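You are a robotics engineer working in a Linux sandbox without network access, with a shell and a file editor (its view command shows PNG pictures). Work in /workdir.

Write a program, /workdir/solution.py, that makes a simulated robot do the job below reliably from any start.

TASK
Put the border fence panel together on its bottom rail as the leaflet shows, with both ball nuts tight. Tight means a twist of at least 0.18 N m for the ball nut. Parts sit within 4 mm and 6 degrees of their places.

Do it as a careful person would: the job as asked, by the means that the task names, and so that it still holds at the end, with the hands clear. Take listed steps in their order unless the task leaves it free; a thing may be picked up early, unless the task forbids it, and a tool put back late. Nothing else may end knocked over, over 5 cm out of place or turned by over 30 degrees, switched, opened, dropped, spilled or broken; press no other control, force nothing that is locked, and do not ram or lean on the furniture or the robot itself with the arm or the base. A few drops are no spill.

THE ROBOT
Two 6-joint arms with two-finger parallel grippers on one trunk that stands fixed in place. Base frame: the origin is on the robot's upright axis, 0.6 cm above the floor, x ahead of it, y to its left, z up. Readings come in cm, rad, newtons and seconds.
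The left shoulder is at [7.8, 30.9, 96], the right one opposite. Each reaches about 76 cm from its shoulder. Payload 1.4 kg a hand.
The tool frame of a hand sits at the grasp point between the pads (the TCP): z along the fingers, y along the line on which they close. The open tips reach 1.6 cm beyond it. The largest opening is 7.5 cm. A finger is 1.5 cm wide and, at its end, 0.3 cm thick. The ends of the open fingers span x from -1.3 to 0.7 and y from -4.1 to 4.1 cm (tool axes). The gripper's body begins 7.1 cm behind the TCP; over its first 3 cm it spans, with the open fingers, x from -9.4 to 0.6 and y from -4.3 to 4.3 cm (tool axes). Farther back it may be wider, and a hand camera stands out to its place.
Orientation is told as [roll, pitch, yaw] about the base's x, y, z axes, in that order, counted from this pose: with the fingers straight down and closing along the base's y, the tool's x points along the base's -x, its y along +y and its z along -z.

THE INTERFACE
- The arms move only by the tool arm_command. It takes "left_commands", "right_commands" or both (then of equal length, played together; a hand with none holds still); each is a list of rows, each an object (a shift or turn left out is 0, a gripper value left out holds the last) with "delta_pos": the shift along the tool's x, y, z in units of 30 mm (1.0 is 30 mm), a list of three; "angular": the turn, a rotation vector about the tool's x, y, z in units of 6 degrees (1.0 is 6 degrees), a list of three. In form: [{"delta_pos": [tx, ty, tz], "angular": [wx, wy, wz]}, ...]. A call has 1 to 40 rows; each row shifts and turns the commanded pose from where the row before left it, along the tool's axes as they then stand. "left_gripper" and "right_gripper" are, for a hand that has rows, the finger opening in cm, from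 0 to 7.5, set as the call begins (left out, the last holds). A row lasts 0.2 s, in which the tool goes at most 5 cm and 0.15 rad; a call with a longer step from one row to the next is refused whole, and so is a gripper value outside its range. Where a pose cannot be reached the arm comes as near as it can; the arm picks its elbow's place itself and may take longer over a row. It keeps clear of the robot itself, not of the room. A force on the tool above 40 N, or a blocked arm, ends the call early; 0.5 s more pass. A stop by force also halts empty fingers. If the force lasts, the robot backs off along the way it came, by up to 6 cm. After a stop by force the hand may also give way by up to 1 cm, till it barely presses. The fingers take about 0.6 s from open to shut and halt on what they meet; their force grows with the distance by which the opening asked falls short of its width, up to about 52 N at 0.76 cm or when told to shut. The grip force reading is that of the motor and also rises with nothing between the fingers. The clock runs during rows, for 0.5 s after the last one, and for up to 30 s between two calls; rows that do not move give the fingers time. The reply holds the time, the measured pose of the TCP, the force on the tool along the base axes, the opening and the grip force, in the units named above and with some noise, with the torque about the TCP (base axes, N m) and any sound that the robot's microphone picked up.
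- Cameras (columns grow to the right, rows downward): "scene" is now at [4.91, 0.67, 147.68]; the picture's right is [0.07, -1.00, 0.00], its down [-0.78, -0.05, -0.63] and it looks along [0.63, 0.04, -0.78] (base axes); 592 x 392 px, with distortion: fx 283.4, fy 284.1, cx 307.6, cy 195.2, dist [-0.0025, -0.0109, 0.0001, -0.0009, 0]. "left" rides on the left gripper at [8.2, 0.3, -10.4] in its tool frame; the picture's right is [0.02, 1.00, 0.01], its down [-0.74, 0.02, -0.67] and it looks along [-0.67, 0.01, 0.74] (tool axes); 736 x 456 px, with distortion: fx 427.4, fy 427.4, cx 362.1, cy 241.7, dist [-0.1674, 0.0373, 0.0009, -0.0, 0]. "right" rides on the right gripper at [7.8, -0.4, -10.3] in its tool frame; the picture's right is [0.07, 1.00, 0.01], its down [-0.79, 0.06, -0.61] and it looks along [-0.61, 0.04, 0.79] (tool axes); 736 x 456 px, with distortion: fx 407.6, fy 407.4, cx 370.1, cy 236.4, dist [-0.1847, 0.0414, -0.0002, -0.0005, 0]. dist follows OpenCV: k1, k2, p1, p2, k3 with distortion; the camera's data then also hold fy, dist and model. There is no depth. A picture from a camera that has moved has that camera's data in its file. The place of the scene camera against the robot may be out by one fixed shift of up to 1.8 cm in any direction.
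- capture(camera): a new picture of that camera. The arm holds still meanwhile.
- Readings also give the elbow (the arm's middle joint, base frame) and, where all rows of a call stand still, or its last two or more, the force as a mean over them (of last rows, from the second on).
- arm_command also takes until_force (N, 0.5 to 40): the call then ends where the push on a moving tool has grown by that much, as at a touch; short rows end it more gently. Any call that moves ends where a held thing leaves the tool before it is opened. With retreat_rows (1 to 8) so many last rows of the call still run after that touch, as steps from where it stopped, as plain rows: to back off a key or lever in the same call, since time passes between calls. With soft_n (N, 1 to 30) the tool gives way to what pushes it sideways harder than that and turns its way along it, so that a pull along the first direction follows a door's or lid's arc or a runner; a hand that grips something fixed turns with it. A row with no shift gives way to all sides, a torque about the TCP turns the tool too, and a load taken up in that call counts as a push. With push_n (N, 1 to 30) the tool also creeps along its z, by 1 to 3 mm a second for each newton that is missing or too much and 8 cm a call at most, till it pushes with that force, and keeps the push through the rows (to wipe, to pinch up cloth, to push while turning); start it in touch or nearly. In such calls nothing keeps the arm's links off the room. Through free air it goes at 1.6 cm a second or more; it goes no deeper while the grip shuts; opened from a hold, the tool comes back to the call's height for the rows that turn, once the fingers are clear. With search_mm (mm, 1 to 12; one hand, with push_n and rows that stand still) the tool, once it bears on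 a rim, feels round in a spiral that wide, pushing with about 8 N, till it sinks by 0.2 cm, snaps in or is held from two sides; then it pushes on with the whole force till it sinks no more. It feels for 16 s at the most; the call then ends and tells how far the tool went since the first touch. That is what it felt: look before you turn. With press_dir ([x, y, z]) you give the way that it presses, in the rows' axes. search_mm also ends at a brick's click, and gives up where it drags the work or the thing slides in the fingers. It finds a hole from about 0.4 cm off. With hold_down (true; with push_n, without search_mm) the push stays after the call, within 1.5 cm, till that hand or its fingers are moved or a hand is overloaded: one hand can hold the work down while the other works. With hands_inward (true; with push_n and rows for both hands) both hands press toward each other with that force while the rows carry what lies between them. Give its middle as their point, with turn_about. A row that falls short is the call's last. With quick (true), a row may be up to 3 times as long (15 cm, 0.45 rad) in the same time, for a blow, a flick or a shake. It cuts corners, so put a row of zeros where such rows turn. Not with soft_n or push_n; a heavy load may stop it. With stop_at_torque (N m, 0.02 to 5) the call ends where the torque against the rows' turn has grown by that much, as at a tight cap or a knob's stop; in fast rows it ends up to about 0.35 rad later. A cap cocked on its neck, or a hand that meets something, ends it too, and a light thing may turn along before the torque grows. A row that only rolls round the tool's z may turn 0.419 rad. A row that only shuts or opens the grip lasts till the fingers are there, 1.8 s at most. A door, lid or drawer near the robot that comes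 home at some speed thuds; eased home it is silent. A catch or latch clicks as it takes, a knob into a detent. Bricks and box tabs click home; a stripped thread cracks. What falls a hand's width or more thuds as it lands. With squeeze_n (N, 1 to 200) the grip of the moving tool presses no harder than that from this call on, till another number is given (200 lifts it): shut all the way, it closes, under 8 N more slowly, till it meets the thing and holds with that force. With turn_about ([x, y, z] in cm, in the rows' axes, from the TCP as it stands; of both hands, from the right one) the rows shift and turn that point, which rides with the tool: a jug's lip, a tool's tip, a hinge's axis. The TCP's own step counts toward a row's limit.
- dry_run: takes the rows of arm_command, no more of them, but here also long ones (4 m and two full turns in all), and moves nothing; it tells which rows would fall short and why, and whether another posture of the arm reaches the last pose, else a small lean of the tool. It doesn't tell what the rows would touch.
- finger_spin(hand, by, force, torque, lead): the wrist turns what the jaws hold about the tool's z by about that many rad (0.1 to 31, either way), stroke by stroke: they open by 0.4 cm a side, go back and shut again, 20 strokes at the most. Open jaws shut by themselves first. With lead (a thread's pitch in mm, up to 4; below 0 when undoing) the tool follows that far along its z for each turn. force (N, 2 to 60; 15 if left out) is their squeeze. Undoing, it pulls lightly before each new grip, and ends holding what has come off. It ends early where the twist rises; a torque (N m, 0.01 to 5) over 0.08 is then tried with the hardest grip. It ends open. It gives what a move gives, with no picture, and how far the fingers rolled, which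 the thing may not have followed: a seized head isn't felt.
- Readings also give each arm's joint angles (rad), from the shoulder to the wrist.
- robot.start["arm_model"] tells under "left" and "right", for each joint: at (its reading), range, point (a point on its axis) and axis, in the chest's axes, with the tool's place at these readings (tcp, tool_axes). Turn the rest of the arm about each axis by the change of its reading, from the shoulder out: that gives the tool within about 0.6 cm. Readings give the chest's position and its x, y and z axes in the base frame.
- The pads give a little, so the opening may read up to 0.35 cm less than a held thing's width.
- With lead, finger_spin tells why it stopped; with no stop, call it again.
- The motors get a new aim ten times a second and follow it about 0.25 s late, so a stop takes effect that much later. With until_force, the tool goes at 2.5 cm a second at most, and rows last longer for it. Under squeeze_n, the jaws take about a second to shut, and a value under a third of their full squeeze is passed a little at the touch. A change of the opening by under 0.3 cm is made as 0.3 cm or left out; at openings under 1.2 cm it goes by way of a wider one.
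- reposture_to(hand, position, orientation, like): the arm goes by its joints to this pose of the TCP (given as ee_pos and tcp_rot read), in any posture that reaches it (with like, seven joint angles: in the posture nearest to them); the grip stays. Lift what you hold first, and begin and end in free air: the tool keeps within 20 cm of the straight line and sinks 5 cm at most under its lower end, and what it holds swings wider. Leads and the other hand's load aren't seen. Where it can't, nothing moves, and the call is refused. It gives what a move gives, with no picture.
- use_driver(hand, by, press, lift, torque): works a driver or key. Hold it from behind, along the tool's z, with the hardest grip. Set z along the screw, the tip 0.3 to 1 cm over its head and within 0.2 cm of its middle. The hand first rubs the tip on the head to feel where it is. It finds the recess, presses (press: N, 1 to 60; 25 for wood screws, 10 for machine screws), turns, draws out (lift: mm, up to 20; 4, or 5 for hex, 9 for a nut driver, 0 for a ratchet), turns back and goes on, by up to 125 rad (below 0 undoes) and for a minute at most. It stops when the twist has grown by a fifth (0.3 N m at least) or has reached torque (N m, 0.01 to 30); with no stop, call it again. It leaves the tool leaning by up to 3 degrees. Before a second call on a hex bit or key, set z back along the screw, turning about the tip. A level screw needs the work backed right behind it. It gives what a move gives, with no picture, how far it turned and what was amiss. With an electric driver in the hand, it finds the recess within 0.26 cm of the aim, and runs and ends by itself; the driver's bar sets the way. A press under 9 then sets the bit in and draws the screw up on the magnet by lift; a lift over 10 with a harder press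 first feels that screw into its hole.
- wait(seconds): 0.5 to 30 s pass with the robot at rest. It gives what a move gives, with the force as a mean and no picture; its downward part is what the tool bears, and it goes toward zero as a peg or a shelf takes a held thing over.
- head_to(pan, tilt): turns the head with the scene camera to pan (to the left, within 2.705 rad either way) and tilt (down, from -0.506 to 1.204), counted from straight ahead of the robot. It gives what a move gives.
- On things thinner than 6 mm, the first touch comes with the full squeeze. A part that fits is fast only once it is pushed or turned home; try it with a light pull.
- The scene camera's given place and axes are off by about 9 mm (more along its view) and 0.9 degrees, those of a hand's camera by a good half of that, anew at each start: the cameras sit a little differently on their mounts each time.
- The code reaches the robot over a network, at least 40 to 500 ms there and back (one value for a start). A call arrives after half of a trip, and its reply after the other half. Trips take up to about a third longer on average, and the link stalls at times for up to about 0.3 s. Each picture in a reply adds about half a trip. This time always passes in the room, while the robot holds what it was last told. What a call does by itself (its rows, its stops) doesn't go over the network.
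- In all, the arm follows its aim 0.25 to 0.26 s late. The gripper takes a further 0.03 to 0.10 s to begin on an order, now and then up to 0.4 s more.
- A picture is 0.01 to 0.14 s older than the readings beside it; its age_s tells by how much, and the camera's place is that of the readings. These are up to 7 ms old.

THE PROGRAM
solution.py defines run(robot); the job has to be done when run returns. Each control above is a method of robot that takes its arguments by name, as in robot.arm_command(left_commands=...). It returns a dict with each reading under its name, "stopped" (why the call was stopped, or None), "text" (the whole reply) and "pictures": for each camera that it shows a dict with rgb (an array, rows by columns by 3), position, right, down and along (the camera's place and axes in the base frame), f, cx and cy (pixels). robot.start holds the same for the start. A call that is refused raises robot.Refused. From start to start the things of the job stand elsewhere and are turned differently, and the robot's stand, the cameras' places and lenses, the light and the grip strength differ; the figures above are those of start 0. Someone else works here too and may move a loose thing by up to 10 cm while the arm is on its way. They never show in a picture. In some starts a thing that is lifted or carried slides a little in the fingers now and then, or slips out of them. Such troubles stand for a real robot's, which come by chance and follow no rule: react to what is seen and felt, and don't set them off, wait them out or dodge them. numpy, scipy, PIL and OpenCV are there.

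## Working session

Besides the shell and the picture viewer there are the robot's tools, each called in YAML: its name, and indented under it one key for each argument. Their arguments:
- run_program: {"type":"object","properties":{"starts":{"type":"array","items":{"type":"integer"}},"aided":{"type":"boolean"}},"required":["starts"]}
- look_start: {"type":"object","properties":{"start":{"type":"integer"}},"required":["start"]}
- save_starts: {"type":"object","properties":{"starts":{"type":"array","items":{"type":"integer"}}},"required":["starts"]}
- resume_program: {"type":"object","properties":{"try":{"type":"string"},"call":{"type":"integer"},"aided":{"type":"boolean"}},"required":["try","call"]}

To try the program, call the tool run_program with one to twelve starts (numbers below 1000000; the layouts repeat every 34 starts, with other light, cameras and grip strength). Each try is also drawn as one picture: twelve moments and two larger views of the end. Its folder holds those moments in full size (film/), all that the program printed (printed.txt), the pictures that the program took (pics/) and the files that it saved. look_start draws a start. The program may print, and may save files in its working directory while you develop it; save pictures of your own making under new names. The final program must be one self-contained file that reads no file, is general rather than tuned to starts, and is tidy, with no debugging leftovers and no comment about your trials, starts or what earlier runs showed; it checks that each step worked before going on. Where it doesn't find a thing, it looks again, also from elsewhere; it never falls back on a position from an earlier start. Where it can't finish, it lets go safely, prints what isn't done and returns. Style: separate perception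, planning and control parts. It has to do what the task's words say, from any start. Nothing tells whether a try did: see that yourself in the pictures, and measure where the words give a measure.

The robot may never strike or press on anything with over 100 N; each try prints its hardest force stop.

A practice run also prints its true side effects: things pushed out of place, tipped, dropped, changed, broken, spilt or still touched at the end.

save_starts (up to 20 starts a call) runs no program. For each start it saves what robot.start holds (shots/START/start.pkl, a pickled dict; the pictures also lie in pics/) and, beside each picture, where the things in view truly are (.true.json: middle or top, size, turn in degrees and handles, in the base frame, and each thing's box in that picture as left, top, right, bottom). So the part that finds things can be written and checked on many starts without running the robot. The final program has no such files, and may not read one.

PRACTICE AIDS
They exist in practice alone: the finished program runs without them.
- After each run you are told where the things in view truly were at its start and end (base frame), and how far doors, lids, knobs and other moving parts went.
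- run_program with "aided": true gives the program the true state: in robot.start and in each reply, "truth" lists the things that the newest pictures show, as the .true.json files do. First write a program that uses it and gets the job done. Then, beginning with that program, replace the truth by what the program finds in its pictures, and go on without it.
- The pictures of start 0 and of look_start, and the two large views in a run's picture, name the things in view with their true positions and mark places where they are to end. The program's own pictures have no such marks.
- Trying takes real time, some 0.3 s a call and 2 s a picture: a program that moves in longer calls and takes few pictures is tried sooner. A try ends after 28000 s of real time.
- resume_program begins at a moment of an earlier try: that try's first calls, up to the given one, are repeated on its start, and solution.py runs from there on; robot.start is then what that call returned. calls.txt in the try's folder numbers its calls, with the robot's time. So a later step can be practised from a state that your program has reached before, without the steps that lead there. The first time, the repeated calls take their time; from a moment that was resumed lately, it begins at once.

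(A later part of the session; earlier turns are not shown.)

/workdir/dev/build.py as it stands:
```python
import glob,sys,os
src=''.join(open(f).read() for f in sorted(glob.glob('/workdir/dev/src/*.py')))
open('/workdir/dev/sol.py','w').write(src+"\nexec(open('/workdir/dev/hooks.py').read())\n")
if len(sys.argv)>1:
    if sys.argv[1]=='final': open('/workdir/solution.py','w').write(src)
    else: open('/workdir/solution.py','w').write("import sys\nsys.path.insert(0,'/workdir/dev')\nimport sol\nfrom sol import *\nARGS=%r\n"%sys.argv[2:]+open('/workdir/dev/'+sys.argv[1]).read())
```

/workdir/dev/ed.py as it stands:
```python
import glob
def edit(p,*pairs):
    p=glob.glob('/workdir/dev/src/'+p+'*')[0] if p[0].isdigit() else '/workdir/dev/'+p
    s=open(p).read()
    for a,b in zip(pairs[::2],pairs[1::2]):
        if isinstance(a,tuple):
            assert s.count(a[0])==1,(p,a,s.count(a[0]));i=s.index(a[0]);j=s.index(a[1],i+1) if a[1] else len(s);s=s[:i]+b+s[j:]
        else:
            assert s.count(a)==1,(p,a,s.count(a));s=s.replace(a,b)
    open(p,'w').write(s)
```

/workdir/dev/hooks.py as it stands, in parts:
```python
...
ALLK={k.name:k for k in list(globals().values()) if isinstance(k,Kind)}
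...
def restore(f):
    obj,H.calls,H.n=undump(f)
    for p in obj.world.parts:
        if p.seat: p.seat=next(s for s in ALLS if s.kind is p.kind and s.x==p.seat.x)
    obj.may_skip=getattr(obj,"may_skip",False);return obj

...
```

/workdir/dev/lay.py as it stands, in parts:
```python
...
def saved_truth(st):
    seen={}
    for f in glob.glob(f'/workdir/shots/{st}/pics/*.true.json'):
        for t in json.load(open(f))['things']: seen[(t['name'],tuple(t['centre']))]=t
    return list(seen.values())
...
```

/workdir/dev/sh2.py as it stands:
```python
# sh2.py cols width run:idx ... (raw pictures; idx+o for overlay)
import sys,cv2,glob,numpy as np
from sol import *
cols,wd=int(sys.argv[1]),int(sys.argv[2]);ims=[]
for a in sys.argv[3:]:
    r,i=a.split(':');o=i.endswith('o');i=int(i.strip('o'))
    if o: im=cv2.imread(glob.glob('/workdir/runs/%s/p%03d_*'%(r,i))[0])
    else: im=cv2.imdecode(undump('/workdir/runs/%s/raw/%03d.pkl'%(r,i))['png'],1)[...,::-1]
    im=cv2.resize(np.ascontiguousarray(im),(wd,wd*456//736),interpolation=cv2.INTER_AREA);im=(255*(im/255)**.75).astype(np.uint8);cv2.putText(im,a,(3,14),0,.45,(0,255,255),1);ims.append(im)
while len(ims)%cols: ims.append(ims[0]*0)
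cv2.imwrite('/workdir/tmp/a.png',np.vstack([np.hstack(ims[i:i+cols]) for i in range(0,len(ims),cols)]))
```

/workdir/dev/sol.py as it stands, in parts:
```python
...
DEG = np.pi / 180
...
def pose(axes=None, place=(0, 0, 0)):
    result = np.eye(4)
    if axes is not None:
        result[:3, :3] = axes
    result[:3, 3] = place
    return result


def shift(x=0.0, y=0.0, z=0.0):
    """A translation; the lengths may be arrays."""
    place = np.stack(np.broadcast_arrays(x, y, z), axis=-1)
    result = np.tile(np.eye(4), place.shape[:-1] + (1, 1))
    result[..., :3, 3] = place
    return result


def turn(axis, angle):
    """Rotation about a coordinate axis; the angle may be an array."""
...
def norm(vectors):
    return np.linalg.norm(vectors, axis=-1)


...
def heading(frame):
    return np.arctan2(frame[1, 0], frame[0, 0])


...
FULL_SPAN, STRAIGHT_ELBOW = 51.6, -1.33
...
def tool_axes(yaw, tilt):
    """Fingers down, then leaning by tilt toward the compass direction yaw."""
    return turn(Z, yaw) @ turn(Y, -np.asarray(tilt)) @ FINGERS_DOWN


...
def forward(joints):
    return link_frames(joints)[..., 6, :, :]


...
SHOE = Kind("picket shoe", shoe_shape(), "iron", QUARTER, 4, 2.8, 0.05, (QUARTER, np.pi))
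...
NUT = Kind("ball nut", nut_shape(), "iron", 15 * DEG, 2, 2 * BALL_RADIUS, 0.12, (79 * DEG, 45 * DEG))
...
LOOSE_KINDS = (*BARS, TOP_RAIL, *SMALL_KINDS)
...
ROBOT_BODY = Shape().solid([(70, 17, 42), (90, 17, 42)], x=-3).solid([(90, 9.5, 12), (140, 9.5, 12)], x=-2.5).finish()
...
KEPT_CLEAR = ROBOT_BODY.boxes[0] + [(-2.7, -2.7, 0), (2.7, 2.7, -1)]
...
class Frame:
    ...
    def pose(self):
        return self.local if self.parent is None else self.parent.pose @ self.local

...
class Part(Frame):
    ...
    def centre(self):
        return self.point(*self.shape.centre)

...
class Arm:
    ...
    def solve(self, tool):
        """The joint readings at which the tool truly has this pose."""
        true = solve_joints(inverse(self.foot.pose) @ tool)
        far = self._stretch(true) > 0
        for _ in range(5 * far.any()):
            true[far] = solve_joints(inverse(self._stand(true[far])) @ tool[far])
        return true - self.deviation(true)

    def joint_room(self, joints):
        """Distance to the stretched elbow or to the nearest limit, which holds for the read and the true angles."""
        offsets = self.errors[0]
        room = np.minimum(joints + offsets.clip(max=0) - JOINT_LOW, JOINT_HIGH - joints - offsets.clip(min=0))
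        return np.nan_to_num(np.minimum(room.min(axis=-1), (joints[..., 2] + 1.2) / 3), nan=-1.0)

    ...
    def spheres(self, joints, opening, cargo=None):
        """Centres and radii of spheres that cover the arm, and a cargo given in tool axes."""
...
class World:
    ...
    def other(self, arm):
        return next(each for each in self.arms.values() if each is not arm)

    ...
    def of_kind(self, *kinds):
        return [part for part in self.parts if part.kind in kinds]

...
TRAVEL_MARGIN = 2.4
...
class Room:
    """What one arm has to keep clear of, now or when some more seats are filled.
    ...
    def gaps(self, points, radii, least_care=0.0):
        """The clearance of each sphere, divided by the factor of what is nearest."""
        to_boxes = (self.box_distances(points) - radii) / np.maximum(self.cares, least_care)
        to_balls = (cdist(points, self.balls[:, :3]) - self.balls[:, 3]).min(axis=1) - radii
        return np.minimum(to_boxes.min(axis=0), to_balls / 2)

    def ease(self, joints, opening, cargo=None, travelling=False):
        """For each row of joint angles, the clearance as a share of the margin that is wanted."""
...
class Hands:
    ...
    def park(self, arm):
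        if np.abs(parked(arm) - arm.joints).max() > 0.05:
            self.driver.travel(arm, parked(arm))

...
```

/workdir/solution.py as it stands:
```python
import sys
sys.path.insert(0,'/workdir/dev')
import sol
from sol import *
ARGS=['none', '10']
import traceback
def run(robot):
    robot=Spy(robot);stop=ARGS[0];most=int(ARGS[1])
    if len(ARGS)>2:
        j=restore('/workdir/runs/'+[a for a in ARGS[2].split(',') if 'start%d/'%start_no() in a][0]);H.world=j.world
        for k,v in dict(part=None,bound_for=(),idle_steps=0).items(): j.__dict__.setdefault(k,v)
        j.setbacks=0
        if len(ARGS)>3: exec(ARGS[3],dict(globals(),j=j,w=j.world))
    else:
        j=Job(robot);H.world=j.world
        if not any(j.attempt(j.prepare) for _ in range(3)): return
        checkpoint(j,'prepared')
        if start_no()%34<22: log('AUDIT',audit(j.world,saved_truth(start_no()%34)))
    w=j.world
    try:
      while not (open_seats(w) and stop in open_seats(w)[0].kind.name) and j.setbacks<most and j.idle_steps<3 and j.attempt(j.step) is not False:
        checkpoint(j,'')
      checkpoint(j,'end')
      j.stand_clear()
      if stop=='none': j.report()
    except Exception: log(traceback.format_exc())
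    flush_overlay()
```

```bash
cd /workdir/dev; sed -n '151,$p' src/52_moves.py; cat src/53_order.py
```

```text
    swings = turn(X, angles[X]) @ turn(Y, angles[Y]) @ turn(Z, angles[Z])
    return Holds(poses @ shift(x, y, z + 0.8) @ swings @ shift(z=-0.8), drawbacks + 0.7 + 0.4 * norm(shares.T) ** 2, holds.opening)


def rakes(part, way, opening, count=1500):
    """Holds that set the fingertips down close behind a part, to shove it this way.
    They should meet it low down and on a broad front."""
    random, foot = np.random.default_rng(), np.r_[part.centre[:2], part.world.support(part.centre)]
    course = pose(np.c_[way, np.cross(UP, way), UP], foot)
    yaws, tilts, rolls, asides, heights = random.uniform((-np.pi, -0.7, -1.5, -0.3, 0.35), (np.pi, 1.2, 1.5, 0.3, 1), (count, 5)).T
    tools = shift(0, asides, heights) @ tool_axes(yaws, tilts) @ turn(Z, rolls) @ shift(z=-FINGERTIP)
    sections = np.linspace(FINGER_SECTIONS[3:-1], FINGER_SECTIONS[4:], 6).reshape(-1, 5)
    fingers = np.array([(x, side * (opening / 2 + y), z) for z, back, front, inner, outer in sections
                        for x in np.linspace(back, front, 4) for y in (inner, outer) for side in (1, -1)])
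    tools[:, Z, 3] += heights - (tools[:, Z, :3] @ fingers.T + tools[:, Z, 3:]).min(axis=1)
    ahead, aside, high = np.moveaxis(tools[:, :3, :3] @ fingers.T + tools[:, :3, 3:], 1, 0)
    skin = apply(inverse(course) @ part.pose, np.linspace(*part.shape.ends.swapaxes(0, 1), 6).reshape(-1, 3) * part.size)
    levels = np.arange(0, 7, 0.1)
    rear = (skin[:, X] + 6 * np.maximum(np.abs(skin[:, Z] - levels[:, None]) - 0.1, 0)).min(axis=1)
    overlaps = np.where(np.abs(aside) < 1.8, ahead - np.interp(high, levels, rear), -9)
    touching = np.where(overlaps > overlaps.max(axis=1, keepdims=True) - 0.2, aside, np.nan)
    flank = np.minimum(np.nanmax(touching, axis=1), -np.nanmin(touching, axis=1))
    drawbacks = 4 * np.maximum(0.8 - flank, 0) + np.maximum(overlaps.max(axis=1) + rear.min() - 0.6, 0) + 2 * heights - 0.7
    poses = inverse(part.pose) @ course @ shift(x=-overlaps.max(axis=1) - RAKE_GAP) @ tools
    return Holds(poses[drawbacks < 5], drawbacks[drawbacks < 5], opening)


def standoff(kind, tools):
    """The poses from which the open hand comes to these grasps, and to which it withdraws."""
    if kind in BARS:
        return tools @ shift(z=-4.5)
    return shift(z=2.5 if kind is FINIAL else 1.5) @ tools @ shift(z=-3.0)


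def swung(tool, point, axis, angles):
    """The tool pose turned by each of the angles about an axis through a point."""
    swings = np.array([from_twist(np.r_[0, 0, 0, angle * axis]) for angle in angles])
    return shift(*point) @ swings @ shift(*-point) @ tool


def spiral(tool, point, radius, swing):
    """Tool poses that spiral out from this one and back, swinging about the upright through a point."""
    rows = np.arange(1, 25)
    growth = np.minimum(rows / 17, (rows[-1] - rows) / 5).clip(0, 1)
    offsets = shift(radius * growth * np.cos(1.0 * rows), radius * growth * np.sin(1.0 * rows))
    return offsets @ swung(tool, point, UP, swing * growth * np.sin(0.6 * rows))


def corner_first(tool, point, diagonal):
    """Tool poses that dip one corner of a blunt foot into its hole, slide it home and set it upright."""
    rows = np.arange(20)
    along = np.interp(rows, (4, 10), (-0.4, 0.05))
    height = np.interp(rows, (0, 4, 12, 19), (0.7, 0, 0, -0.4))
    tilt = np.interp(rows, (10, 17), (0.13, 0))
    return shift(*(np.outer(diagonal, along) + np.outer(UP, height))) @ swung(tool, point, np.cross(UP, diagonal), tilt)


@dataclass
class Stroke:
    """Tool poses against the middle of a ball nut that swing clockwise about its stud, and one to come in by."""
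    arm: Arm
    tools: np.ndarray
    entry: np.ndarray
    merit: float


def plan_stroke(world, nut):
    """The longest stroke, preferably with the fingers pointing down, or None."""
    strokes, yaws = [], -np.arange(0, 10, STROKE_STEP)
    for arm in world.arms.values():
        room = Room(world, arm, [nut], partner=False)
        for tilt in np.arange(-20, 90, 6) * DEG:
            tools = tool_axes(yaws, tilt) @ shift(z=-0.5)
            joints = arm.solve(shift(*nut.point(z=BALL_HEIGHT)) @ np.array([tools, standoff(NUT, tools)]))
            good = (arm.joint_room(joints) > 0.05) & (np.abs(joints[..., 4]) < 1.15)
            if good.any():
                good[good] = room.ease(joints[good], STROKE_OPENING) > 0.9
            for first, last in np.flatnonzero(np.diff(np.r_[0, good[0], 0])).reshape(-1, 2):
                entries = tools[first:last][good[1, first:last]]
                if len(entries):
                    strokes.append(Stroke(arm, tools[first:last], entries[len(entries) // 2], (last - first) * (2 - tilt)))
    return max(strokes, key=lambda stroke: stroke.merit, default=None)


class MovePlanner:
    """Chooses the arm, the grasp and, where one move will not do, a stopover for a part.
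    A held part is never quite where it was planned to be in the fingers, and is given some slack."""

    def __init__(self, world, part, without=(), filled=()):
        self.world, self.part, self.kind, self.slack = world, part, part.kind, 0.3 * part.is_held
        self.rooms = {arm: Room(world, arm, [part, *without], False, filled) for arm in world.arms.values()}
        if part.is_held:
            self.grasps = [(part.parent, Holds(inverse(part.local)[None], np.zeros(1), part.parent.opening + 1.2))]
        else:
            here, choices = [Station(part.pose, lift_of(part.kind))], possible_holds(world, part.kind, part.pose)
            self.grasps = self.grasps_at(here, choices)
            if self.grasp_cost > EASY_MOVE and part.kind in SMALL_KINDS:
                self.grasps += self.grasps_at(here, [jostled(part.kind, holds) for holds in choices[1:]])

    @property
    def grasp_cost(self):
        return min((holds.drawbacks[0] for _, holds in self.grasps), default=np.inf)

    def costs(self, arm, stations, holds, rough=False):
        """How awkward it is to work at each station (rows) with each hold; rough leaves out the obstacles."""
        places = shift(z=self.slack) @ np.array([station.pose for station in stations])[:, None]
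        tools = places @ holds.poses
        away, above = standoff(self.kind, tools), shift(z=[[station.rise - 2 * self.slack] for station in stations]) @ tools
        keys = [tools, away, above] + ([] if rough else [(tools + away) / 2, (tools + above) / 2])
        if self.kind is NUT and stations[0].seat:
            keys += [places @ turn(Z, swing) @ holds.poses for swing in FIRST_TURNS[6::6]]
        joints = arm.solve(np.stack(keys, axis=2))
        lowest = (tools[..., 2, :3] @ HAND_BULGES.T + tools[..., 2, 3:]).min(axis=-1)
        room = arm.joint_room(joints).min(axis=2) * (lowest > self.world.bench + 2.3)
        costs = np.where(room > 0.015, 2 * np.maximum(1 - room / 0.2, 0) ** 2, np.inf)
        costs += np.nan_to_num(0.5 * joints[..., 0, 4] ** 4) + holds.drawbacks + [[station.drawback] for station in stations]
        for key in range(0 if rough else len(keys)):
            alive = np.isfinite(costs)
            if alive.any():
                ease = self.rooms[arm].ease(joints[alive, key], holds.opening)
                costs[alive] += np.where(ease > 0.3, 3 * np.maximum(1 - ease / 1.3, 0) ** 2, np.inf)
        return costs

    def grasps_at(self, stations, choices):
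        """Pairs of an arm and the holds that it can use at one of the stations, with that cost in their drawbacks."""
        grasps, random = [], np.random.default_rng()
        for arm, holds in itertools.product(self.rooms, choices if stations else []):
            costs = self.costs(arm, stations, holds).min(axis=0) + random.uniform(0, self.part.setbacks, len(holds.poses))
            usable = np.argsort(costs)[:min(np.isfinite(costs).sum(), 120)]
            if len(usable):
                grasps.append((arm, Holds(holds.poses[usable], costs[usable], holds.opening)))
        return grasps

    def best_move(self, grasps, targets):
        best = None
        for arm, holds in sorted(grasps, key=lambda grasp: grasp[1].drawbacks[0]):
            if not best or holds.drawbacks[0] < best.cost:
                costs = self.costs(arm, targets, holds)
                target, hold = np.unravel_index(costs.argmin(), costs.shape)
                best = cheapest([best, Move(self.part, arm, holds.poses[hold], holds.opening, targets[target], costs.min())])
        return best

    def rough_costs(self, grasps, targets):
        return np.min([np.full(len(targets), np.inf)] + [self.costs(arm, targets, holds, True).min(axis=1)
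                                                         for arm, holds in grasps], axis=0)

    def stopovers(self, leaning):
        """Flat, free places where the part can rest with this lean, and how cramped each is."""
        world, kind, random = self.world, self.kind, np.random.default_rng()
        count, margin = (1000, 1.0) if kind is TOP_RAIL else (150, 2.5)
        spots, room, free = bench_grid(world, 1.0), Room(world, None, [self.part], partner=False), np.zeros((200, 200))
        along, back, _ = apply(inverse(world.rail.pose), spots).T
        free[tuple(spots[:, :2].T.astype(int))] = np.min([
            room.box_distances(spots + UP)[~room.is_flat].min(axis=0), np.abs(world.inside_boards(spots)) + 0.5,
            world.inside_bench(spots), world.off_chocks(spots), np.maximum(np.abs(along) - 18, -back - 4)], axis=0)
        is_near = np.hypot(spots[:, 0] - 6, np.abs(spots[:, 1]) - 30) < 58
        spots = random.choice(spots[is_near & (free[tuple(spots[:, :2].T.astype(int))] > 1.5)], 25 * count)
        places = shift(*spots.T) @ turn(Z, random.uniform(-np.pi, np.pi, len(spots))) @ kind.resting(leaning, world.size)
        spheres = cargo_spheres(kind, world.size, np.eye(4))
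        cells = np.round(places[:, :2, :3] @ spheres[:, :3].T + places[:, :2, 3:]).astype(int)
        gaps = (free[cells[:, 0], cells[:, 1]] - spheres[:, 3]).min(axis=1)
        if kind in BARS:
            gaps = np.minimum(gaps, np.abs(apply(inverse(world.rail.pose), spots)[:, 0]) - 22)
        chosen = np.flatnonzero(gaps > np.clip(gaps.max() - 1, 0.5, margin))[:count]
        headroom = room.box_distances(spots[chosen] + 12 * UP).min(axis=0)
        cramped = 0.5 * np.maximum(11 - headroom, 0)
        for other in world.parts:
            if kind in BARS and other.is_loose and other is not self.part:
                cramped += 0.5 * np.maximum(14 + 12 * (other.kind is SHOE) - norm((spots[chosen] - other.centre)[:, :2]), 0)
        return [Station(place, 3.0) for place in places[chosen]], cramped

    def by_stopover(self, targets):
        """The first of two moves that bring the part to one of the targets, with the cost of both.
        A thing that lies may be laid down again, another way round."""
        may_lie = self.kind.leans and (self.part.is_held or lean(self.part.pose) > 0.5)
        moves = []
        for leaning in (0, self.kind.leans[0]) if may_lie else (0,):
            stopovers, cramped = self.stopovers(leaning)
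            if not stopovers:
                continue
            onward = self.grasps_at(targets, possible_holds(self.world, self.kind, stopovers[0].pose)[:1])
            dead_end = 15 * bool(targets) + 5 * leaning
            rough = cramped + self.rough_costs(self.grasps, stopovers) + np.minimum(self.rough_costs(onward, stopovers), dead_end)
            for rank, index in enumerate(np.argsort(rough)[:min(np.isfinite(rough).sum(), 40)]):
                move = self.best_move(self.grasps, [stopovers[index]])
                if move:
                    second = self.best_move(onward, [stopovers[index]])
                    move.cost += 1 + 0.3 * cramped[index] + (min(second.cost, dead_end) if second else dead_end)
                    moves.append(move)
                if moves and cheapest(moves).cost < 1 + 0.3 * rank:
                    break
        return cheapest(moves)

    def slides(self, way):
        """Stations to which the part can slide this way, touching nothing and crossing no board's edge."""
        world, room = self.world, Room(self.world, None, [self.part], partner=False)
        steps = np.outer(np.arange(19), way)
        points = np.r_[self.part.centre[:2], world.support(self.part.centre) + 1.3] + steps
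        to_edges = world.inside_boards(points) * np.sign(world.inside_boards(points[0]))
        gaps = np.minimum([room.box_distances(points)[~room.is_flat].min(axis=0), to_edges, world.inside_bench(points) / 2], 2.0)
        is_free = np.logical_and.accumulate((gaps > gaps[:, :1] - 0.15).all(axis=0))
        return [Station(shift(*step) @ self.part.pose, 2.0) for step in steps[3::3][is_free[3::3]]]

    def shoves(self, way):
        """Moves that shove the part this way, with the cost of the grasp that is to follow."""
        ends, choices = self.slides(way), possible_holds(self.world, self.kind, self.part.pose)[1:]
        starts = [Station(self.part.pose, 2.0)] * bool(ends)
        grasps = self.grasps_at(starts, (rakes(self.part, way, opening) for opening in RAKE_OPENINGS))
        for end in ends:
            grasps = [(arm, holds) for arm, holds in self.worst_on_way(grasps, end, way) if len(holds.poses)]
            onward = sum(np.exp(-holds.drawbacks).sum() for _, holds in self.grasps_at([end] * bool(grasps), choices))
            for arm, holds in grasps if onward else []:
                cost = holds.drawbacks[0] + 0.15 * norm(end.pose[:3, 3] - self.part.point()) + 6 - np.log(onward)
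                yield Move(self.part, arm, holds.poses[0], holds.opening, end, cost, is_shove=True)
            if onward > 10:
                return

    def worst_on_way(self, grasps, end, way):
        """The grasps, costed and sorted anew for the last stretch of a slide."""
        stretch = [Station(shift(*-back * way) @ end.pose, end.rise) for back in (-2 * RAKE_GAP, 0.5)]
        for arm, holds in grasps:
            costs = self.costs(arm, stretch, Holds(holds.poses, 0, holds.opening)).max(axis=0)
            costs = np.maximum(holds.drawbacks, 0.5 * holds.drawbacks + costs)
            usable = np.argsort(costs)[:np.isfinite(costs).sum()]
            yield arm, Holds(holds.poses[usable], costs[usable], holds.opening)

    def by_shoving(self):
        """A move that slides a shoe or a nut to where the fingers can get round it."""
        if self.kind not in (SHOE, NUT) or self.grasp_cost < HARD_GRASP:
            return None
        ways = turn(Z, np.arange(24) * 15 * DEG + heading(self.world.of_kind(RACK)[0].pose))[:, :3, X]
        return cheapest(move for way in ways for move in self.shoves(way))

    def plan(self, targets, direct_only=False):
        direct = self.best_move(self.grasps, targets) if targets else None
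        if direct_only or (direct and direct.cost < EASY_MOVE):
            return direct
        return cheapest([direct, self.grasps and self.by_stopover(targets), self.by_shoving()])


# =============================================================================
# Planning: what to do next
# =============================================================================

MOST_SETBACKS = 7


def open_seats(world):
    taken = [part.seat for part in world.parts]
    return [seat for step in LEAFLET_STEPS for seat in step if seat not in taken]


def slack_nuts(world):
    return [nut for nut in world.of_kind(NUT) if nut.seat and not nut.is_tight]


def is_ready(world, seat):
    """Whether all is in place that cannot be fitted after this seat is filled."""
    waiting = open_seats(world)
    if seat.kind in (SHOE, *BARS):
        return seat is next(other for other in waiting if other.x == seat.x)
    return waiting[0].kind is seat.kind


def plan_for(world, seats, parts):
    """The best move of one of the parts toward one of the seats."""
    planners = [MovePlanner(world, part) for part in parts if any(part.kind is seat.kind for seat in seats)]
    for direct_only, seat in itertools.product((True, False), seats):
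        move = cheapest(planner.plan(seat.stations(world), direct_only) for planner in planners if planner.kind is seat.kind)
        if move and (move.cost < EASY_MOVE or not direct_only):
            move.seats = seats
            return move
    return None


def ready_steps(world):
    """The leaflet's steps, each cut down to the seats that can be filled now."""
    steps = [[seat for seat in step if seat in open_seats(world) and is_ready(world, seat)] for step in LEAFLET_STEPS]
    return [seats for seats in steps if seats]


def seat_or_put_aside(world, seats, part):
    return plan_for(world, seats, [part]) or MovePlanner(world, part).plan([])


def clear_the_way(world, wanted, loose, cost):
    """A move that puts aside something which keeps the hands from a wanted part, or makes its move cost so much."""
    for part in wanted if cost > HARD_GRASP else []:
        hindered = min(MovePlanner(world, part).grasp_cost, cost)
        near = [other for other in loose if other.kind not in (part.kind, PLAIN, TWISTED)
                and norm((other.centre - part.centre)[:2]) < 18 and hindered > HARD_GRASP - 1]
        for blockers in [*itertools.combinations(near, 1), *itertools.combinations(near, 2)][:8]:
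            planner = MovePlanner(world, part, blockers)
            if planner.grasp_cost < hindered - 2.5 or (np.isinf(hindered) and planner.by_shoving()):
                move = cheapest(MovePlanner(world, blocker).plan([]) for blocker in blockers)
                if move:
                    return move
    return None


def bring_forward(world, loose):
    """A move that rescues a small part which the panel is going to shut in."""
    panel = [seat for seat in open_seats(world) if seat.kind not in SMALL_KINDS]
    gone = [part for part in loose if part.kind not in SMALL_KINDS]
    for part in loose:
        if part.kind in (NUT, FINIAL) and part.setbacks < MOST_SETBACKS / 2:
            later = MovePlanner(world, part, gone, panel).grasp_cost
            if later > EASY_MOVE and later > MovePlanner(world, part, gone).grasp_cost + 1 or later == np.inf:
                move = MovePlanner(world, part).plan([])
                if move:
                    return move
    return None


def move_for_step(world, seats, loose):
    wanted = [part for part in loose if any(part.kind is seat.kind for seat in seats)]
    move = plan_for(world, seats, wanted)
    return clear_the_way(world, wanted, loose, move.cost if move else np.inf) or move


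def next_move(world, may_skip):
    """The next move for an empty hand, or None. A later step of the leaflet is taken up only if skipping is allowed."""
    loose = [part for part in world.parts if part.is_loose and part.certainty == SURE and part.setbacks < MOST_SETBACKS]
    steps = ready_steps(world)
    move = cheapest(seat_or_put_aside(world, steps[0], part) for part in loose if world.is_on_panel(part.centre))
    for seats in steps[:None if may_skip else 1]:
        move = move or (seats[0].kind in BARS and bring_forward(world, loose)) or move_for_step(world, seats, loose)
    return move
```

```bash
cd /workdir/dev; python3 - <<'E'
from ed import edit
edit('10',('''# The robot does not let a hand into this box''','''# Link number, then'''),'','''# The plate on which the arms stand''','''def guard_spheres(opening, camera):
    """Rows of x, y, z and radius, in tool axes, that the robot itself keeps off its body."""
    carriages = [(x, side * max(opening / 2 + 0.7, 2), -7.1, 4.6) for x in (-3.2, -0.8) for side in (1, -1)]
    body = [(-8, 3, -7.1, 3.6), (-8, -3, -7.1, 3.6), (-4.4, 0, -18, 5.2)]
    return np.array(carriages + body + [(*camera[:3, 3] - 1.6 * camera[:3, 2], 3.7)])


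# The plate on which the arms stand''')
edit('50',''' + [(np.eye(4), *KEPT_CLEAR, 0.4)]''','','''        if travelling:
            return gaps[:, 2:].min(axis=1) / TRAVEL_MARGIN
''','''        if travelling:
            return np.minimum(gaps[:, 2:].min(axis=1) / TRAVEL_MARGIN, 0.3 + self.leeway(joints, opening))
''','''        return (gaps / wanted)[:, 2:].min(axis=1)
''','''        return np.minimum((gaps / wanted)[:, 2:].min(axis=1), 2 * self.leeway(joints, opening))

    def leeway(self, joints, opening):
        """How much nearer to its plate the robot lets the hand come, which it judges by its own readings."""
        spheres, (low, high) = guard_spheres(opening, self.arm.camera.local), ROBOT_BODY.boxes[0]
        centres = (self.arm.nominal_foot @ forward(joints)[:, None] @ shift(*spheres[:, :3].T))[..., :3, 3]
        return (norm(np.maximum(low - centres, centres - high).clip(min=0)) - spheres[:, 3]).min(axis=1)
''')
E
python3 build.py; cat h5.py; ./R 042_start19 586 596 "" 260 | cut -c1-220; ./J 042_start19 588 592 | cut -c1-110;  ./R 042_start20 655 740 "settle" 200 | cut -c1-170 | head -60
```

```text
# offline run of the whole plan: h5.py moved(0/1) starts..
from sol import *
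import sys
mv=int(sys.argv[1])
for st in map(int,sys.argv[2:]):
    w=world_of(st);rnd=np.random.default_rng(st+100*mv);t0=time.time()
    for a in w.arms.values(): a.joints=a.command=parked(a)
    for k in range(200*bool(mv)):
        an=rnd.uniform(0,6.28);T=shift(*rnd.uniform(4,10)*np.r_[np.cos(an),np.sin(an)])@w.rail.pose@turn(Z,rnd.uniform(-.2,.2))
        sp=apply(T,np.r_[ring(0,2,6.5,x=14),ring(0,2,6.5,x=-14),np.outer(np.linspace(-15,15,9),(1,0,0))])
        if w.inside_boards(sp).max()<0 and min(norm((sp-p.centre)[:,:2]).min() for p in w.parts if p.is_loose)>3: w.rail.local=inverse(w.table.pose)@T;break
    while len(w.of_kind(NUT))<2:
        c=np.r_[rnd.uniform(25,75),rnd.uniform(-65,20),0];c[2]=w.support(c)
        if w.inside_bench(c)>2 and abs(w.inside_boards(c))>1.8 and norm(c[:2]-(6,-30))<66 and Room(w,None,(),False).gaps((c+3*UP)[None],0,1)[0]>2.95 and min(norm((c-p.centre)[:2]) for p in w.parts)>5 and apply(inverse(w.rail.pose),c)[1]<18:
            Part(w,NUT,shift(*c)@turn(Z,rnd.uniform(0,6.28))@NUT.resting(NUT.leans[0],w.size),w.table).certainty=SURE
    out=[];skip=False
    for k in range(50):
        if not open_seats(w): break
        m=next_move(w,False) or next_move(w,False)
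        if not m:
            kind=ready_steps(w)[0][0].kind;m=next_move(w,True)
            if not skip or not m: out.append('%s %s%s'%('SKIP' if m else 'NONE',kind.name,[p.centre[:2].round() for p in w.of_kind(kind) if not p.seat]));skip=True
            if not m: break
        p=m.part;p.setbacks+=.25*(not m.target.seat)
        if not m.target.seat or m.cost>3: out.append('%s%s %s %.1f %s->%s'%('DRAG '*m.is_shove,p.kind.name.split()[-1],m.arm.name[0],m.cost,p.centre[:2].astype(int),'seat' if m.target.seat else m.target.pose[:2,3].astype(int)))
        p.seat=m.target.seat;p.local=inverse(p.parent.pose)@(w.on_rail(p.seat.x,p.seat.z) if p.seat else m.target.pose)
    print(st,w.rail.centre[:2].astype(int),'%.0fs'%(time.time()-t0),' | '.join(o for o in out if not(o.startswith('nut') and float(o.split()[2])<5))[:600],flush=True)
[588 1091]    settle 4 1.13 [-0.09 -0.03 -0.26] -> [0.05 0.02 0.1 ] F [ 2.5  0.6 -2.7]
[590 1093]    depth [ 0.1  -0.03 -0.31] [  1.54  22.77 -14.25  20.67  -0.17  -5.25]
[590 1093] pic 122 left d0.03/0.06 po:0.99/3 nu:0.92/2 pu:0.86/7 pl:0.75/2 tw:0.91/0
[591 1096] !! arm_command None right hand out of reach, approached as far as the arm can: row 11 (row 11: the arm would meet the other arm; short by 0.1 cm and 0.105 rad)
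[595 1100] PUT ball nut (14.0, np.float64(0.66)) no truth
[595 1100] pic 123 right d0.13/0.30 nu:0.73/2 pu:0.82/2 po:0.83/1 pl:0.83/3 tw:0.91/1
588 r 3.24 0.495 0.478 0.187 -0.316 0.355 0.485 | 1 -30 -3 -28 -2 8 | F 2 1 -3
589 r 3.24 0.497 0.497 0.187 -0.325 0.349 0.473 | 2 12 -22 -16 4 -2 | F -3 -3 -1
591 r 3.24 0.781 0.522 0.112 -0.155 -0.736 0.939 | 0 0 0 0 0 0 | F -5 -4 -0
592 r 4.44 0.781 0.521 0.113 -0.155 -0.736 0.944 | 0 0 -1 0 0 -5 | F -2 -3 0
[664 1266] pic 140 right d0.08/0.16 fi:0.94/1 fi:0.92/2 fi:0.92/6 !nu:0.70/4
[664 1266] CHECKPOINT  real 1928s
[664 1266] MOVE bud finial right [ 60.04 -37.09  80.49] cost 1.0 hold [ 0.01 -0.17  1.77] tilt 8 open 3.3 [ 38.  -28.   74.3]
[667 1273] pic 141 right d0.05/0.15 bo:0.98/2 fi:0.94/0 fi:0.86/8
[674 1283] PUT bud finial None true [ 34.54 -15.63   2.95] yaw -1 tilt 0 | believed [ 34.53 -15.81   2.94] yaw -1.0 lean 0.4
[674 1283] pic 142 right d0.05/0.12 bo:0.97/2 fi:0.94/0 !po:0.68/4 fi:0.85/6
[674 1283] CHECKPOINT  real 1950s
[675 1283] MOVE ball nut right [ 74.01 -29.78  75.84] cost 6.6 hold [-0.19  0.64  2.62] tilt 109 open 4.3 [35.46 -4.56 75.44]
[675 1283] pic 143 scene  !bo:0.90/5 !ba:0.83/1 !bo:1.00/1 !fi:0.94/0 !fi:0.94/0 !fi:0.95/0 !nu:0.99/0
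[678 1293] pic 144 right d0.05/0.19 nu:0.88/4
[689 1308] pic 145 right d0.00/0.20 !nu:0.45/6
[693 1322] pic 146 left d0.04/0.18 nu:0.65/2 po:0.94/0 fi:0.76/2
[693 1322] CHECKPOINT  real 1995s
[693 1322] MOVE ball nut right [ 73.73 -29.44  78.54] cost 1.3 hold [-0.21  0.58  2.45] tilt 107 open 4.4 [33.21 10.82 75.44]
[699 1352] pic 147 right d0.09/0.17 bo:0.94/1 !nu:0.47/2 !tw:0.64/3 po:0.78/1 !sh:0.60/15 tw:0.96/3 sh:0.96/1
[706 1363] !! arm_command None right hand out of reach, approached as far as the arm can: row 4 (row 4: the arm would meet the robot's body; short by 0.5 cm and 0.0 rad)
[708 1364] SETBACK the ball nut is not where it was put
[708 1364] pic 148 right d0.14/0.14 bo:0.76/6 tw:0.81/3 po:0.86/3 pl:0.94/0 sh:0.81/1 !sh:0.54/15 sh:0.97/1 pl:0.85/0 sh:1.00/0 nu:0.66/3
[708 1364] CHECKPOINT  real 2047s
[709 1364] pic 149 scene  !bo:0.90/6 !ba:0.86/1 !bo:0.92/0 !fi:0.59/1 !fi:0.65/1 !fi:0.93/0 !sh:0.65/0
[711 1379] pic 150 scene  !bo:0.91/6 !ba:0.84/1 !bo:1.00/2 !fi:0.91/0 !fi:0.93/0 !fi:0.93/0 !fi:0.86/0 !nu:0.97/0 !nu:0.67/1
[714 1387] MOVE ball nut left [32.83 13.2  75.88] cost 0.7 hold [-0.4  0.   2.8] tilt 89 open 5.0 -14.0
[714 1387] pic 151 left d0.04/0.12 bo:0.96/2 pu:0.87/12 po:0.96/1 pl:0.85/4 !sh:0.67/4 sh:0.71/4 nu:0.96/4
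[717 1393] pic 152 left d0.03/0.11 bo:0.98/9 nu:0.89/2 tw:0.86/1 sh:0.90/1 !sh:0.68/12 tw:0.75/0 pl:0.91/0
[724 1404] pic 153 left d0.03/0.10 bo:0.99/7 nu:0.86/3 ba:0.99/15 tw:0.84/7 sh:0.93/1 !sh:0.70/13 tw:0.81/2 pl:0.96/0 sh:0.99/3
[724 1404] CHECKPOINT  real 2079s
[724 1404] MOVE ball nut left [32.94 13.2  79.27] cost 0.3 hold [-0.36  0.    2.72] tilt 91 open 4.4 -14.0
[728 1416] pic 154 left d0.04/0.12 po:0.92/5 !nu:0.58/1 !pu:0.67/28 pl:0.90/4 tw:0.99/5
[731 1424] doubt 0.04334838750271863 no truth
[731 1424] pic 155 right d0.02/0.15 po:0.76/1 nu:0.94/1 !pu:0.62/25 tw:0.89/1 tw:0.74/3
[735 1429]    depth [ 0.08  0.12 -0.48] [ 0.88  9.62 10.07  2.34 -6.64 -8.97]
[735 1429] pic 156 right d0.13/0.08 po:0.96/2 pu:0.73/4 tw:0.81/18 tw:0.76/6
```

```bash
cd /workdir/dev; python3 - <<'E'
from ed import edit
edit('55','''    random, tries, room = np.random.default_rng(), 6000, Room(world, arm)
''','''    random, tries, room = np.random.default_rng(), 6000, Room(world, arm)
    if world.other(arm).load:
        room.add_arm(world.other(arm), lowered=5)
''')
edit('50',('''            other = world.other(arm)
''','''    def box_distances'''),'''            self.add_arm(world.other(arm))

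    def add_arm(self, arm, lowered=0):
        self.balls = np.r_[self.balls, np.column_stack(arm.spheres(arm.joints, arm.opening)) - (0, 0, lowered, 0)]

''')
edit('70','''        if seat.kind is NUT:
            driver.press''','''        if seat.kind is NUT:
            self.park(self.world.other(arm))
            driver.press''')
E
grep -n "add_arm" src/*.py | cut -c1-80; python3 build.py; grep -E "MOVE|SETBACK|PUT|AUDIT" /workdir/runs/042_start11/log.txt | cut -c1-140 | grep -v "PUT" | awk 'NR<4 || NR>14'; tail -22 /workdir/runs/042_start11/log.txt | cut -c1-150
```

```text
src/50_plan.py:44:            self.add_arm(world.other(arm))
src/50_plan.py:46:    def add_arm(self, arm, lowered=0):
src/55_views.py:47:        room.add_arm(world.other(arm), lowered=5)
[88 246] AUDIT k 0.937/0.938 worst 0.5; +nut[ 53. -39.] 79; +nut[ 37. -16.] 79
[89 246] MOVE picket shoe left [39.58 25.41 74.81] cost 0.0 hold [-0.   -0.61  1.84] tilt 28 open 4.2 -8.4
[99 266] MOVE picket shoe left [39.28 25.45 78.05] cost 0.0 hold [ 0.01 -0.57  1.84] tilt 28 open 3.7 -8.4
[319 672] MOVE end post left [48.2  33.35 87.54] cost 0.0 hold [-0.   -0.6  12.37] tilt 46 open 3.0 -14.0
[335 695] MOVE end post left [48.52 25.88 82.5 ] cost 0.3 hold [-0.   -0.36 10.01] tilt 64 open 3.5 14.0
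[346 718] MOVE end post left [48.62 25.89 87.44] cost 0.3 hold [ 0.   -0.29 10.09] tilt 65 open 3.0 14.0
[364 754] MOVE SHOVE picket shoe left [77.86 32.17 73.95] cost 14.4 hold [-0.99  2.6   2.48] tilt 66 open 1.3 [69.08 34.17 73.16]
[379 794] SETBACK the picket shoe did not come along
[364 754] pic 89 scene  !ba:0.77/5 !bo:0.94/0 !pu:0.79/4 !fi:0.89/0 !nu:0.98/0 !pl:0.92/1 !fi:0.76/0 !sh:0.88/0 !fi:0.84/0
[368 776] pic 90 left d0.09/0.31 sh:0.84/4
[369 777]    settle 1 1.01 [ 0.3  -0.26  0.41] -> [-0.11  0.05 -0.22] F [ 4.4  0.4 -0.1]
[374 783]    settle 4 3.85 [0.1  0.19 0.03] -> [-0.17 -0.06 -0.41] F [-8.1  0.4  2.8]
[379 794] SETBACK the picket shoe did not come along
[379 794] pic 91 left d0.01/0.29 sh:1.00/3
[379 794] CHECKPOINT  real 1154s
[380 794] pic 92 scene  !bo:0.89/2 !ba:0.82/1 !bo:0.93/0 !pu:0.81/7 !fi:0.89/0 !nu:0.96/0 !pl:0.83/1 !fi:0.79/0 !fi:0.93/0 !nu:0.93/0 !fi:0.84/0 !sh:0
[383 812] pic 93 scene  !bo:0.89/3 !ba:0.77/2 !bo:0.92/0 !pu:0.79/6 !fi:0.87/0 !nu:0.96/0 !pl:0.91/1 !fi:0.76/0 !fi:0.94/0 !nu:0.95/0 !fi:0.84/0 !sh:0
[386 819] pic 94 left d0.07/0.26 bo:0.95/1 ba:0.80/13 po:0.79/4 pl:1.00/5 sh:0.86/3
[388 830] pic 95 scene  !bo:0.90/3 !ba:0.76/3 !bo:0.90/0 !pu:0.80/5 !fi:0.87/0 !nu:0.95/0 !pl:0.86/1 !fi:0.76/0 !fi:0.94/0 !nu:0.95/0 !fi:0.85/0 !sh:0
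[391 838] pic 96 left d0.05/0.19 sh:0.82/1
[391 838] CHECKPOINT  real 1199s
[392 838] pic 97 scene  !bo:0.90/2 !ba:0.83/2 !bo:0.90/0 !pu:0.81/5 !fi:0.86/0 !nu:0.96/0 !pl:0.81/1 !fi:0.73/0 !fi:0.94/0 !nu:0.94/0 !fi:0.84/0 !sh:0
[394 850] pic 98 scene  !bo:0.90/3 !ba:0.78/4 !bo:0.93/0 !pu:0.76/3 !fi:0.89/0 !nu:0.95/0 !pl:0.91/1 !fi:0.73/0 !fi:0.94/0 !nu:0.96/0 !fi:0.84/0 !sh:0
[397 857] pic 99 left d0.03/0.19 sh:0.88/1
[397 857] CHECKPOINT  real 1221s
[398 857] pic 100 scene  !bo:0.91/2 !ba:0.77/2 !bo:0.92/0 !pu:0.79/5 !fi:0.89/0 !nu:0.96/0 !pl:0.75/1 !fi:0.73/0 !fi:0.94/0 !nu:0.94/0 !fi:0.84/0 !sh:
[400 869] pic 101 scene  !bo:0.90/3 !ba:0.76/4 !bo:0.91/0 !pu:0.78/4 !fi:0.91/0 !nu:0.96/0 !pl:0.92/1 !fi:0.76/0 !fi:0.94/0 !nu:0.95/0 !fi:0.84/0 !sh:
[403 876] pic 102 left d0.03/0.18 sh:0.92/1
[403 876] CHECKPOINT  real 1243s
[403 876] CHECKPOINT end real 1243s
```

```bash
cd /workdir/dev; ./J 042_start11 366 379 | cut -c1-130; python3 sh2.py 2 736 042_start11:0 042_start11:90o 042_start11:91o 042_start11:94o; cat h9.py; cat > m7.py <<'E'
from sol import *
for st in range(22):
    tr=saved_truth(st);print(st,[(t['name'].split()[-1],int(t['centre'][0]),int(t['centre'][1]),int(np.hypot(t['centre'][0]-6,abs(t['centre'][1])-30))) for t in tr if np.hypot(t['centre'][0]-6,abs(t['centre'][1])-30)>63 and t['name'] in ALLK and ALLK[t['name']] in LOOSE_KINDS],end='; ')
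E
python3 m7.py | tr -d "',"
```

```text
366 l 1.32 -0.056 1.330 -0.552 -0.332 0.478 -1.546 | -5 21 -22 10 10 -11 | F -11 1 3
367 l 1.32 -0.056 1.330 -0.553 -0.332 0.478 -1.546 | -4 21 -18 10 9 -8 | F -6 1 3
369 l 1.32 -0.057 1.332 -0.559 -0.358 0.468 -1.548 | -2 14 -3 -5 -11 -3 | F 4 0 -0
370 l 1.32 -0.033 1.583 -0.979 -0.185 0.454 -1.538 | 4 41 -64 46 -7 5 | F -14 1 5
371 l 1.32 -0.033 1.590 -0.978 -0.199 0.468 -1.546 | 3 11 -11 23 4 -4 | F 10 -0 -2
372 l 1.32 -0.034 1.588 -0.972 -0.211 0.469 -1.541 | 5 13 -16 -12 4 10 | F 1 0 0
373 l 1.32 -0.033 1.590 -0.974 -0.213 0.469 -1.536 | 2 11 -8 -15 4 8 | F -1 0 1
374 l 1.32 -0.033 1.590 -0.985 -0.218 0.464 -1.531 | 2 11 3 -13 -10 7 | F -8 0 3
375 l 1.32 0.007 1.169 -0.037 -0.721 0.417 -1.522 | 3 -18 10 -5 -3 8 | F 5 -1 -2
376 l 1.32 0.001 1.199 -0.104 -0.672 0.426 -1.518 | -4 16 -7 8 9 2 | F -7 0 5
377 l 1.32 -0.020 1.049 0.085 -0.714 0.442 -1.532 | -7 -16 11 -10 15 -8 | F 4 -1 -3
378 l 1.32 -0.020 1.046 0.089 -0.714 0.441 -1.532 | -6 -15 7 -10 13 -8 | F 4 -0 -3
from sol import *
import sys,sol;sol.HARD_GRASP=0
for st in map(int,sys.argv[1:]):
    w=world_of(st)
    for p in w.of_kind(SHOE):
        if MovePlanner(w,p).grasp_cost>2.5:
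          for wo in ((),w.of_kind(POST)):
            t=time.time();pl=MovePlanner(w,p,wo);t1=time.time();m=pl.by_shoving()
            print(st,p.centre[:2].round(),len(wo),'grasp %.1f'%pl.grasp_cost,'%.1fs %.1fs'%(t1-t,time.time()-t1),m and '%s cost %.1f open %.1f run %s z %s y %s tip %s'%(m.arm.name,m.cost,m.opening,(m.target.pose-p.pose)[:2,3].round(),(p.pose@m.hold)[:3,2],(p.pose@m.hold)[:3,1],apply(p.pose@m.hold,(0,0,1.62))-p.point()),flush=True)
0 [(finial 70 -47 66)]; 1 []; 2 [(picket 78 14 74) (picket 76 9 72) (shoe 72 -11 68) (picket 73 4 71) (shoe 71 23 66) (picket 70 0 70) (post 68 15 63)]; 3 []; 4 []; 5 []; 6 []; 7 [(shoe 73 37 67)]; 8 []; 9 []; 10 [(finial 69 -30 63)]; 11 [(shoe 77 32 71)]; 12 []; 13 []; 14 [(finial 71 -32 65)]; 15 []; 16 []; 17 []; 18 []; 19 [(finial 74 -21 69)]; 20 []; 21 []; 
```

View /workdir/tmp/a.png

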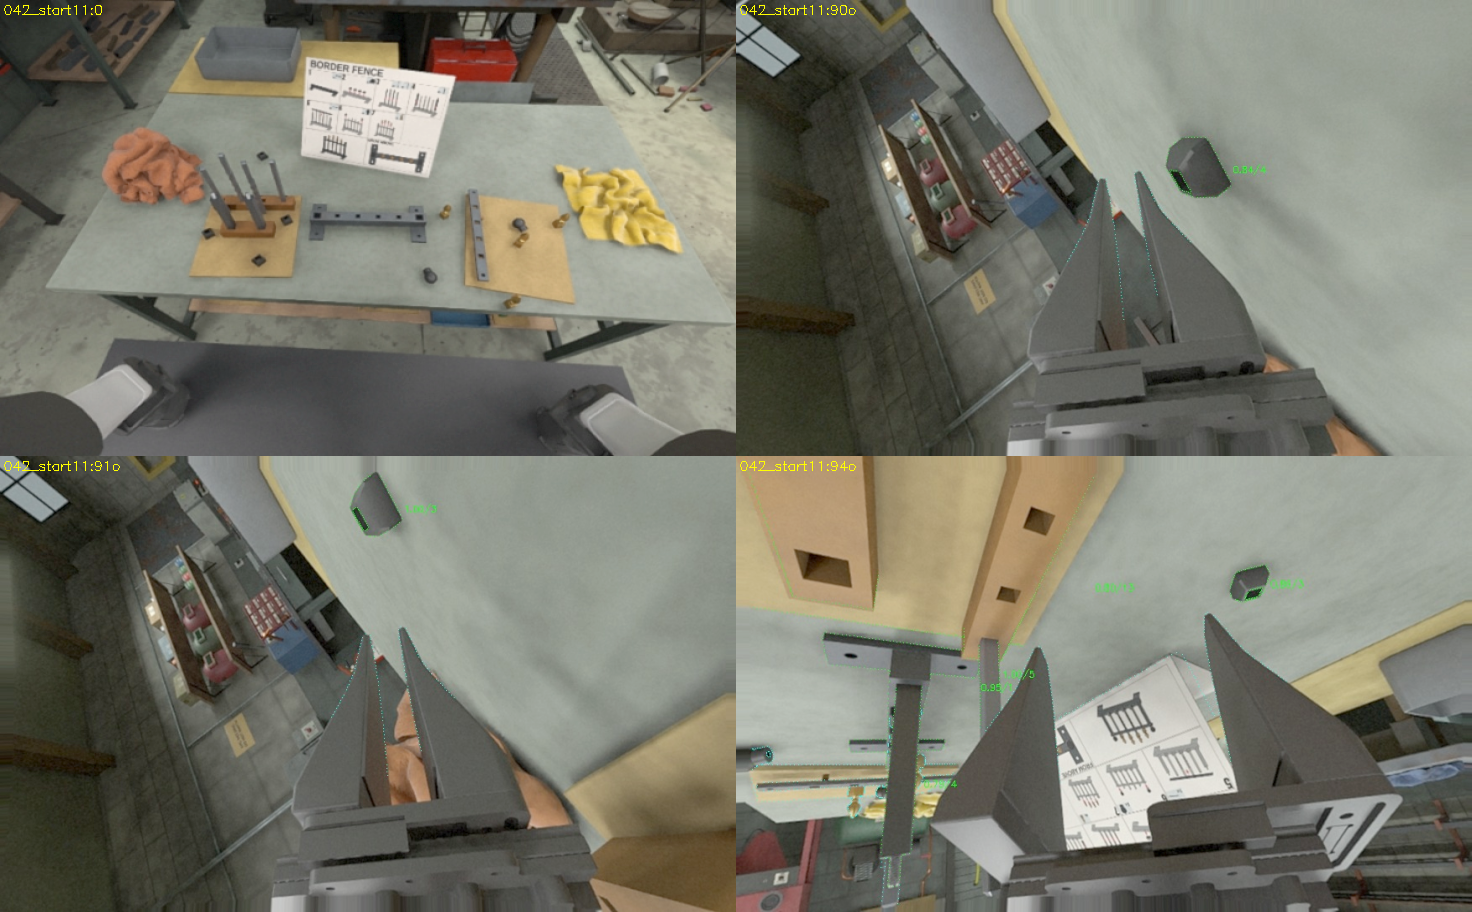

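```bash
cd /workdir/dev; sed -n '/^def shoe_shape/,/^def pick/p' src/10_model.py; grep -n "^FINGER_SECTIONS" -B2 -A4 src/10_model.py; grep -n -E "^(STRAIGHT_ELBOW|FULL_SPAN|JOINT_LOW|JOINT_HIGH|UPPER|PALM)" src/10_model.py; cat > m8.py <<'E'
from sol import *
for ck in ('042_start11/ck_403.pkl',):
  w=restore('/workdir/runs/'+ck).world;a=w.arms['left'];p=[p for p in w.of_kind(SHOE) if not p.seat][0];print(p.centre,heading(p.pose)/DEG,w.bench,a.foot.pose[:3,3],a.errors[0],a.camera.local[:3,3],STRAIGHT_ELBOW)
  room=Room(w,a,[p],False)
  for roll in (0,np.pi):
   for t in (36,40,44,48,52):
    for d in np.arange(82,65,-.1):
        T=shift(d,p.centre[1],w.bench+.5)@tool_axes(0.03,t*DEG)@turn(Z,roll)@shift(z=-1.45);q=a.solve(T)
        if a.joint_room(q)>.015: c,r=a.spheres(q,4);print(round(roll),t,round(d,1),q,(c[:,2]-r-w.bench)[40:].min().round(1),room.ease(q[None],4));break
    else: print(roll,t,q)
E
OMP_NUM_THREADS=1 python3 m8.py
```

```text
def shoe_shape():
    shape = Shape().solid([(0, 1.4), (0.9, 1.4), (SHOE_HEIGHT, 0.9)], bevel=0.13)
    return shape.hole(SHOE_HEIGHT, 0.65).hole(0, 0.65, -1).finish()


def picket_shape(length, twist=None):
408-
409-# Sections of a finger: z, back x, front x, inner and outer y from the opening.
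410:FINGER_SECTIONS = np.array([
411-    (-7.0, -9.4, 0.8, 0.1, 2.0), (-4.3, -9.4, 0.8, 0.1, 2.0), (-3.2, -5.85, 0.70, 0.40, 1.49),
412-    (-2.0, -3.95, 0.67, 0.20, 1.0), (-0.9, -2.65, 0.65, 0.06, 0.65), (0.3, -1.55, 0.63, 0.0, 0.495),
413-    (1.48, -0.5, 0.6, 0.0, 0.29), (1.63, -0.35, 0.5, 0.04, 0.27)])
414-FULL_OPENING, PALM = 7.5, -5.7
114:FULL_SPAN, STRAIGHT_ELBOW = 51.6, -1.33
116:JOINT_LOW = np.array([-2.2, -1.536, -1.536, -1.536, -1.45, -2.059])
117:JOINT_HIGH = np.array([2.2, 2.059, 1.483, 1.536, 1.45, 2.059])
[77.31 32.26 73.96] -138.8174279849166 73.12060083936603 [ 6.9  30.22 95.92] [ 0.    0.    0.01  0.01 -0.04  0.05] [  8.82   0.66 -10.69] -1.33
0 36 71.0 [ 0.03  1.46 -1.14  0.6   0.04 -0.05] 2.6 [0.06]
0 40 72.6 [ 0.03  1.47 -1.14  0.51  0.04 -0.05] 2.4 [-0.79]
0 44 74.1 [ 0.03  1.48 -1.13  0.41  0.04 -0.05] 1.3 [-1.29]
0 48 75.5 [ 0.03  1.5  -1.11  0.31  0.04 -0.05] 0.2 [-1.25]
0 52 76.8 [ 0.03  1.51 -1.09  0.21  0.04 -0.05] -1.0 [-3.48]
3.141592653589793 36 [ 0.03  0.97  0.15 -0.2   0.04 -3.18]
3.141592653589793 40 [ 0.03  0.98  0.2  -0.34  0.03 -3.19]
3.141592653589793 44 [ 0.03  1.    0.25 -0.48  0.03 -3.19]
3.141592653589793 48 [ 0.03  1.03  0.29 -0.61  0.03 -3.19]
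3.141592653589793 52 [ 0.03  1.07  0.31 -0.74  0.03 -3.19]
```

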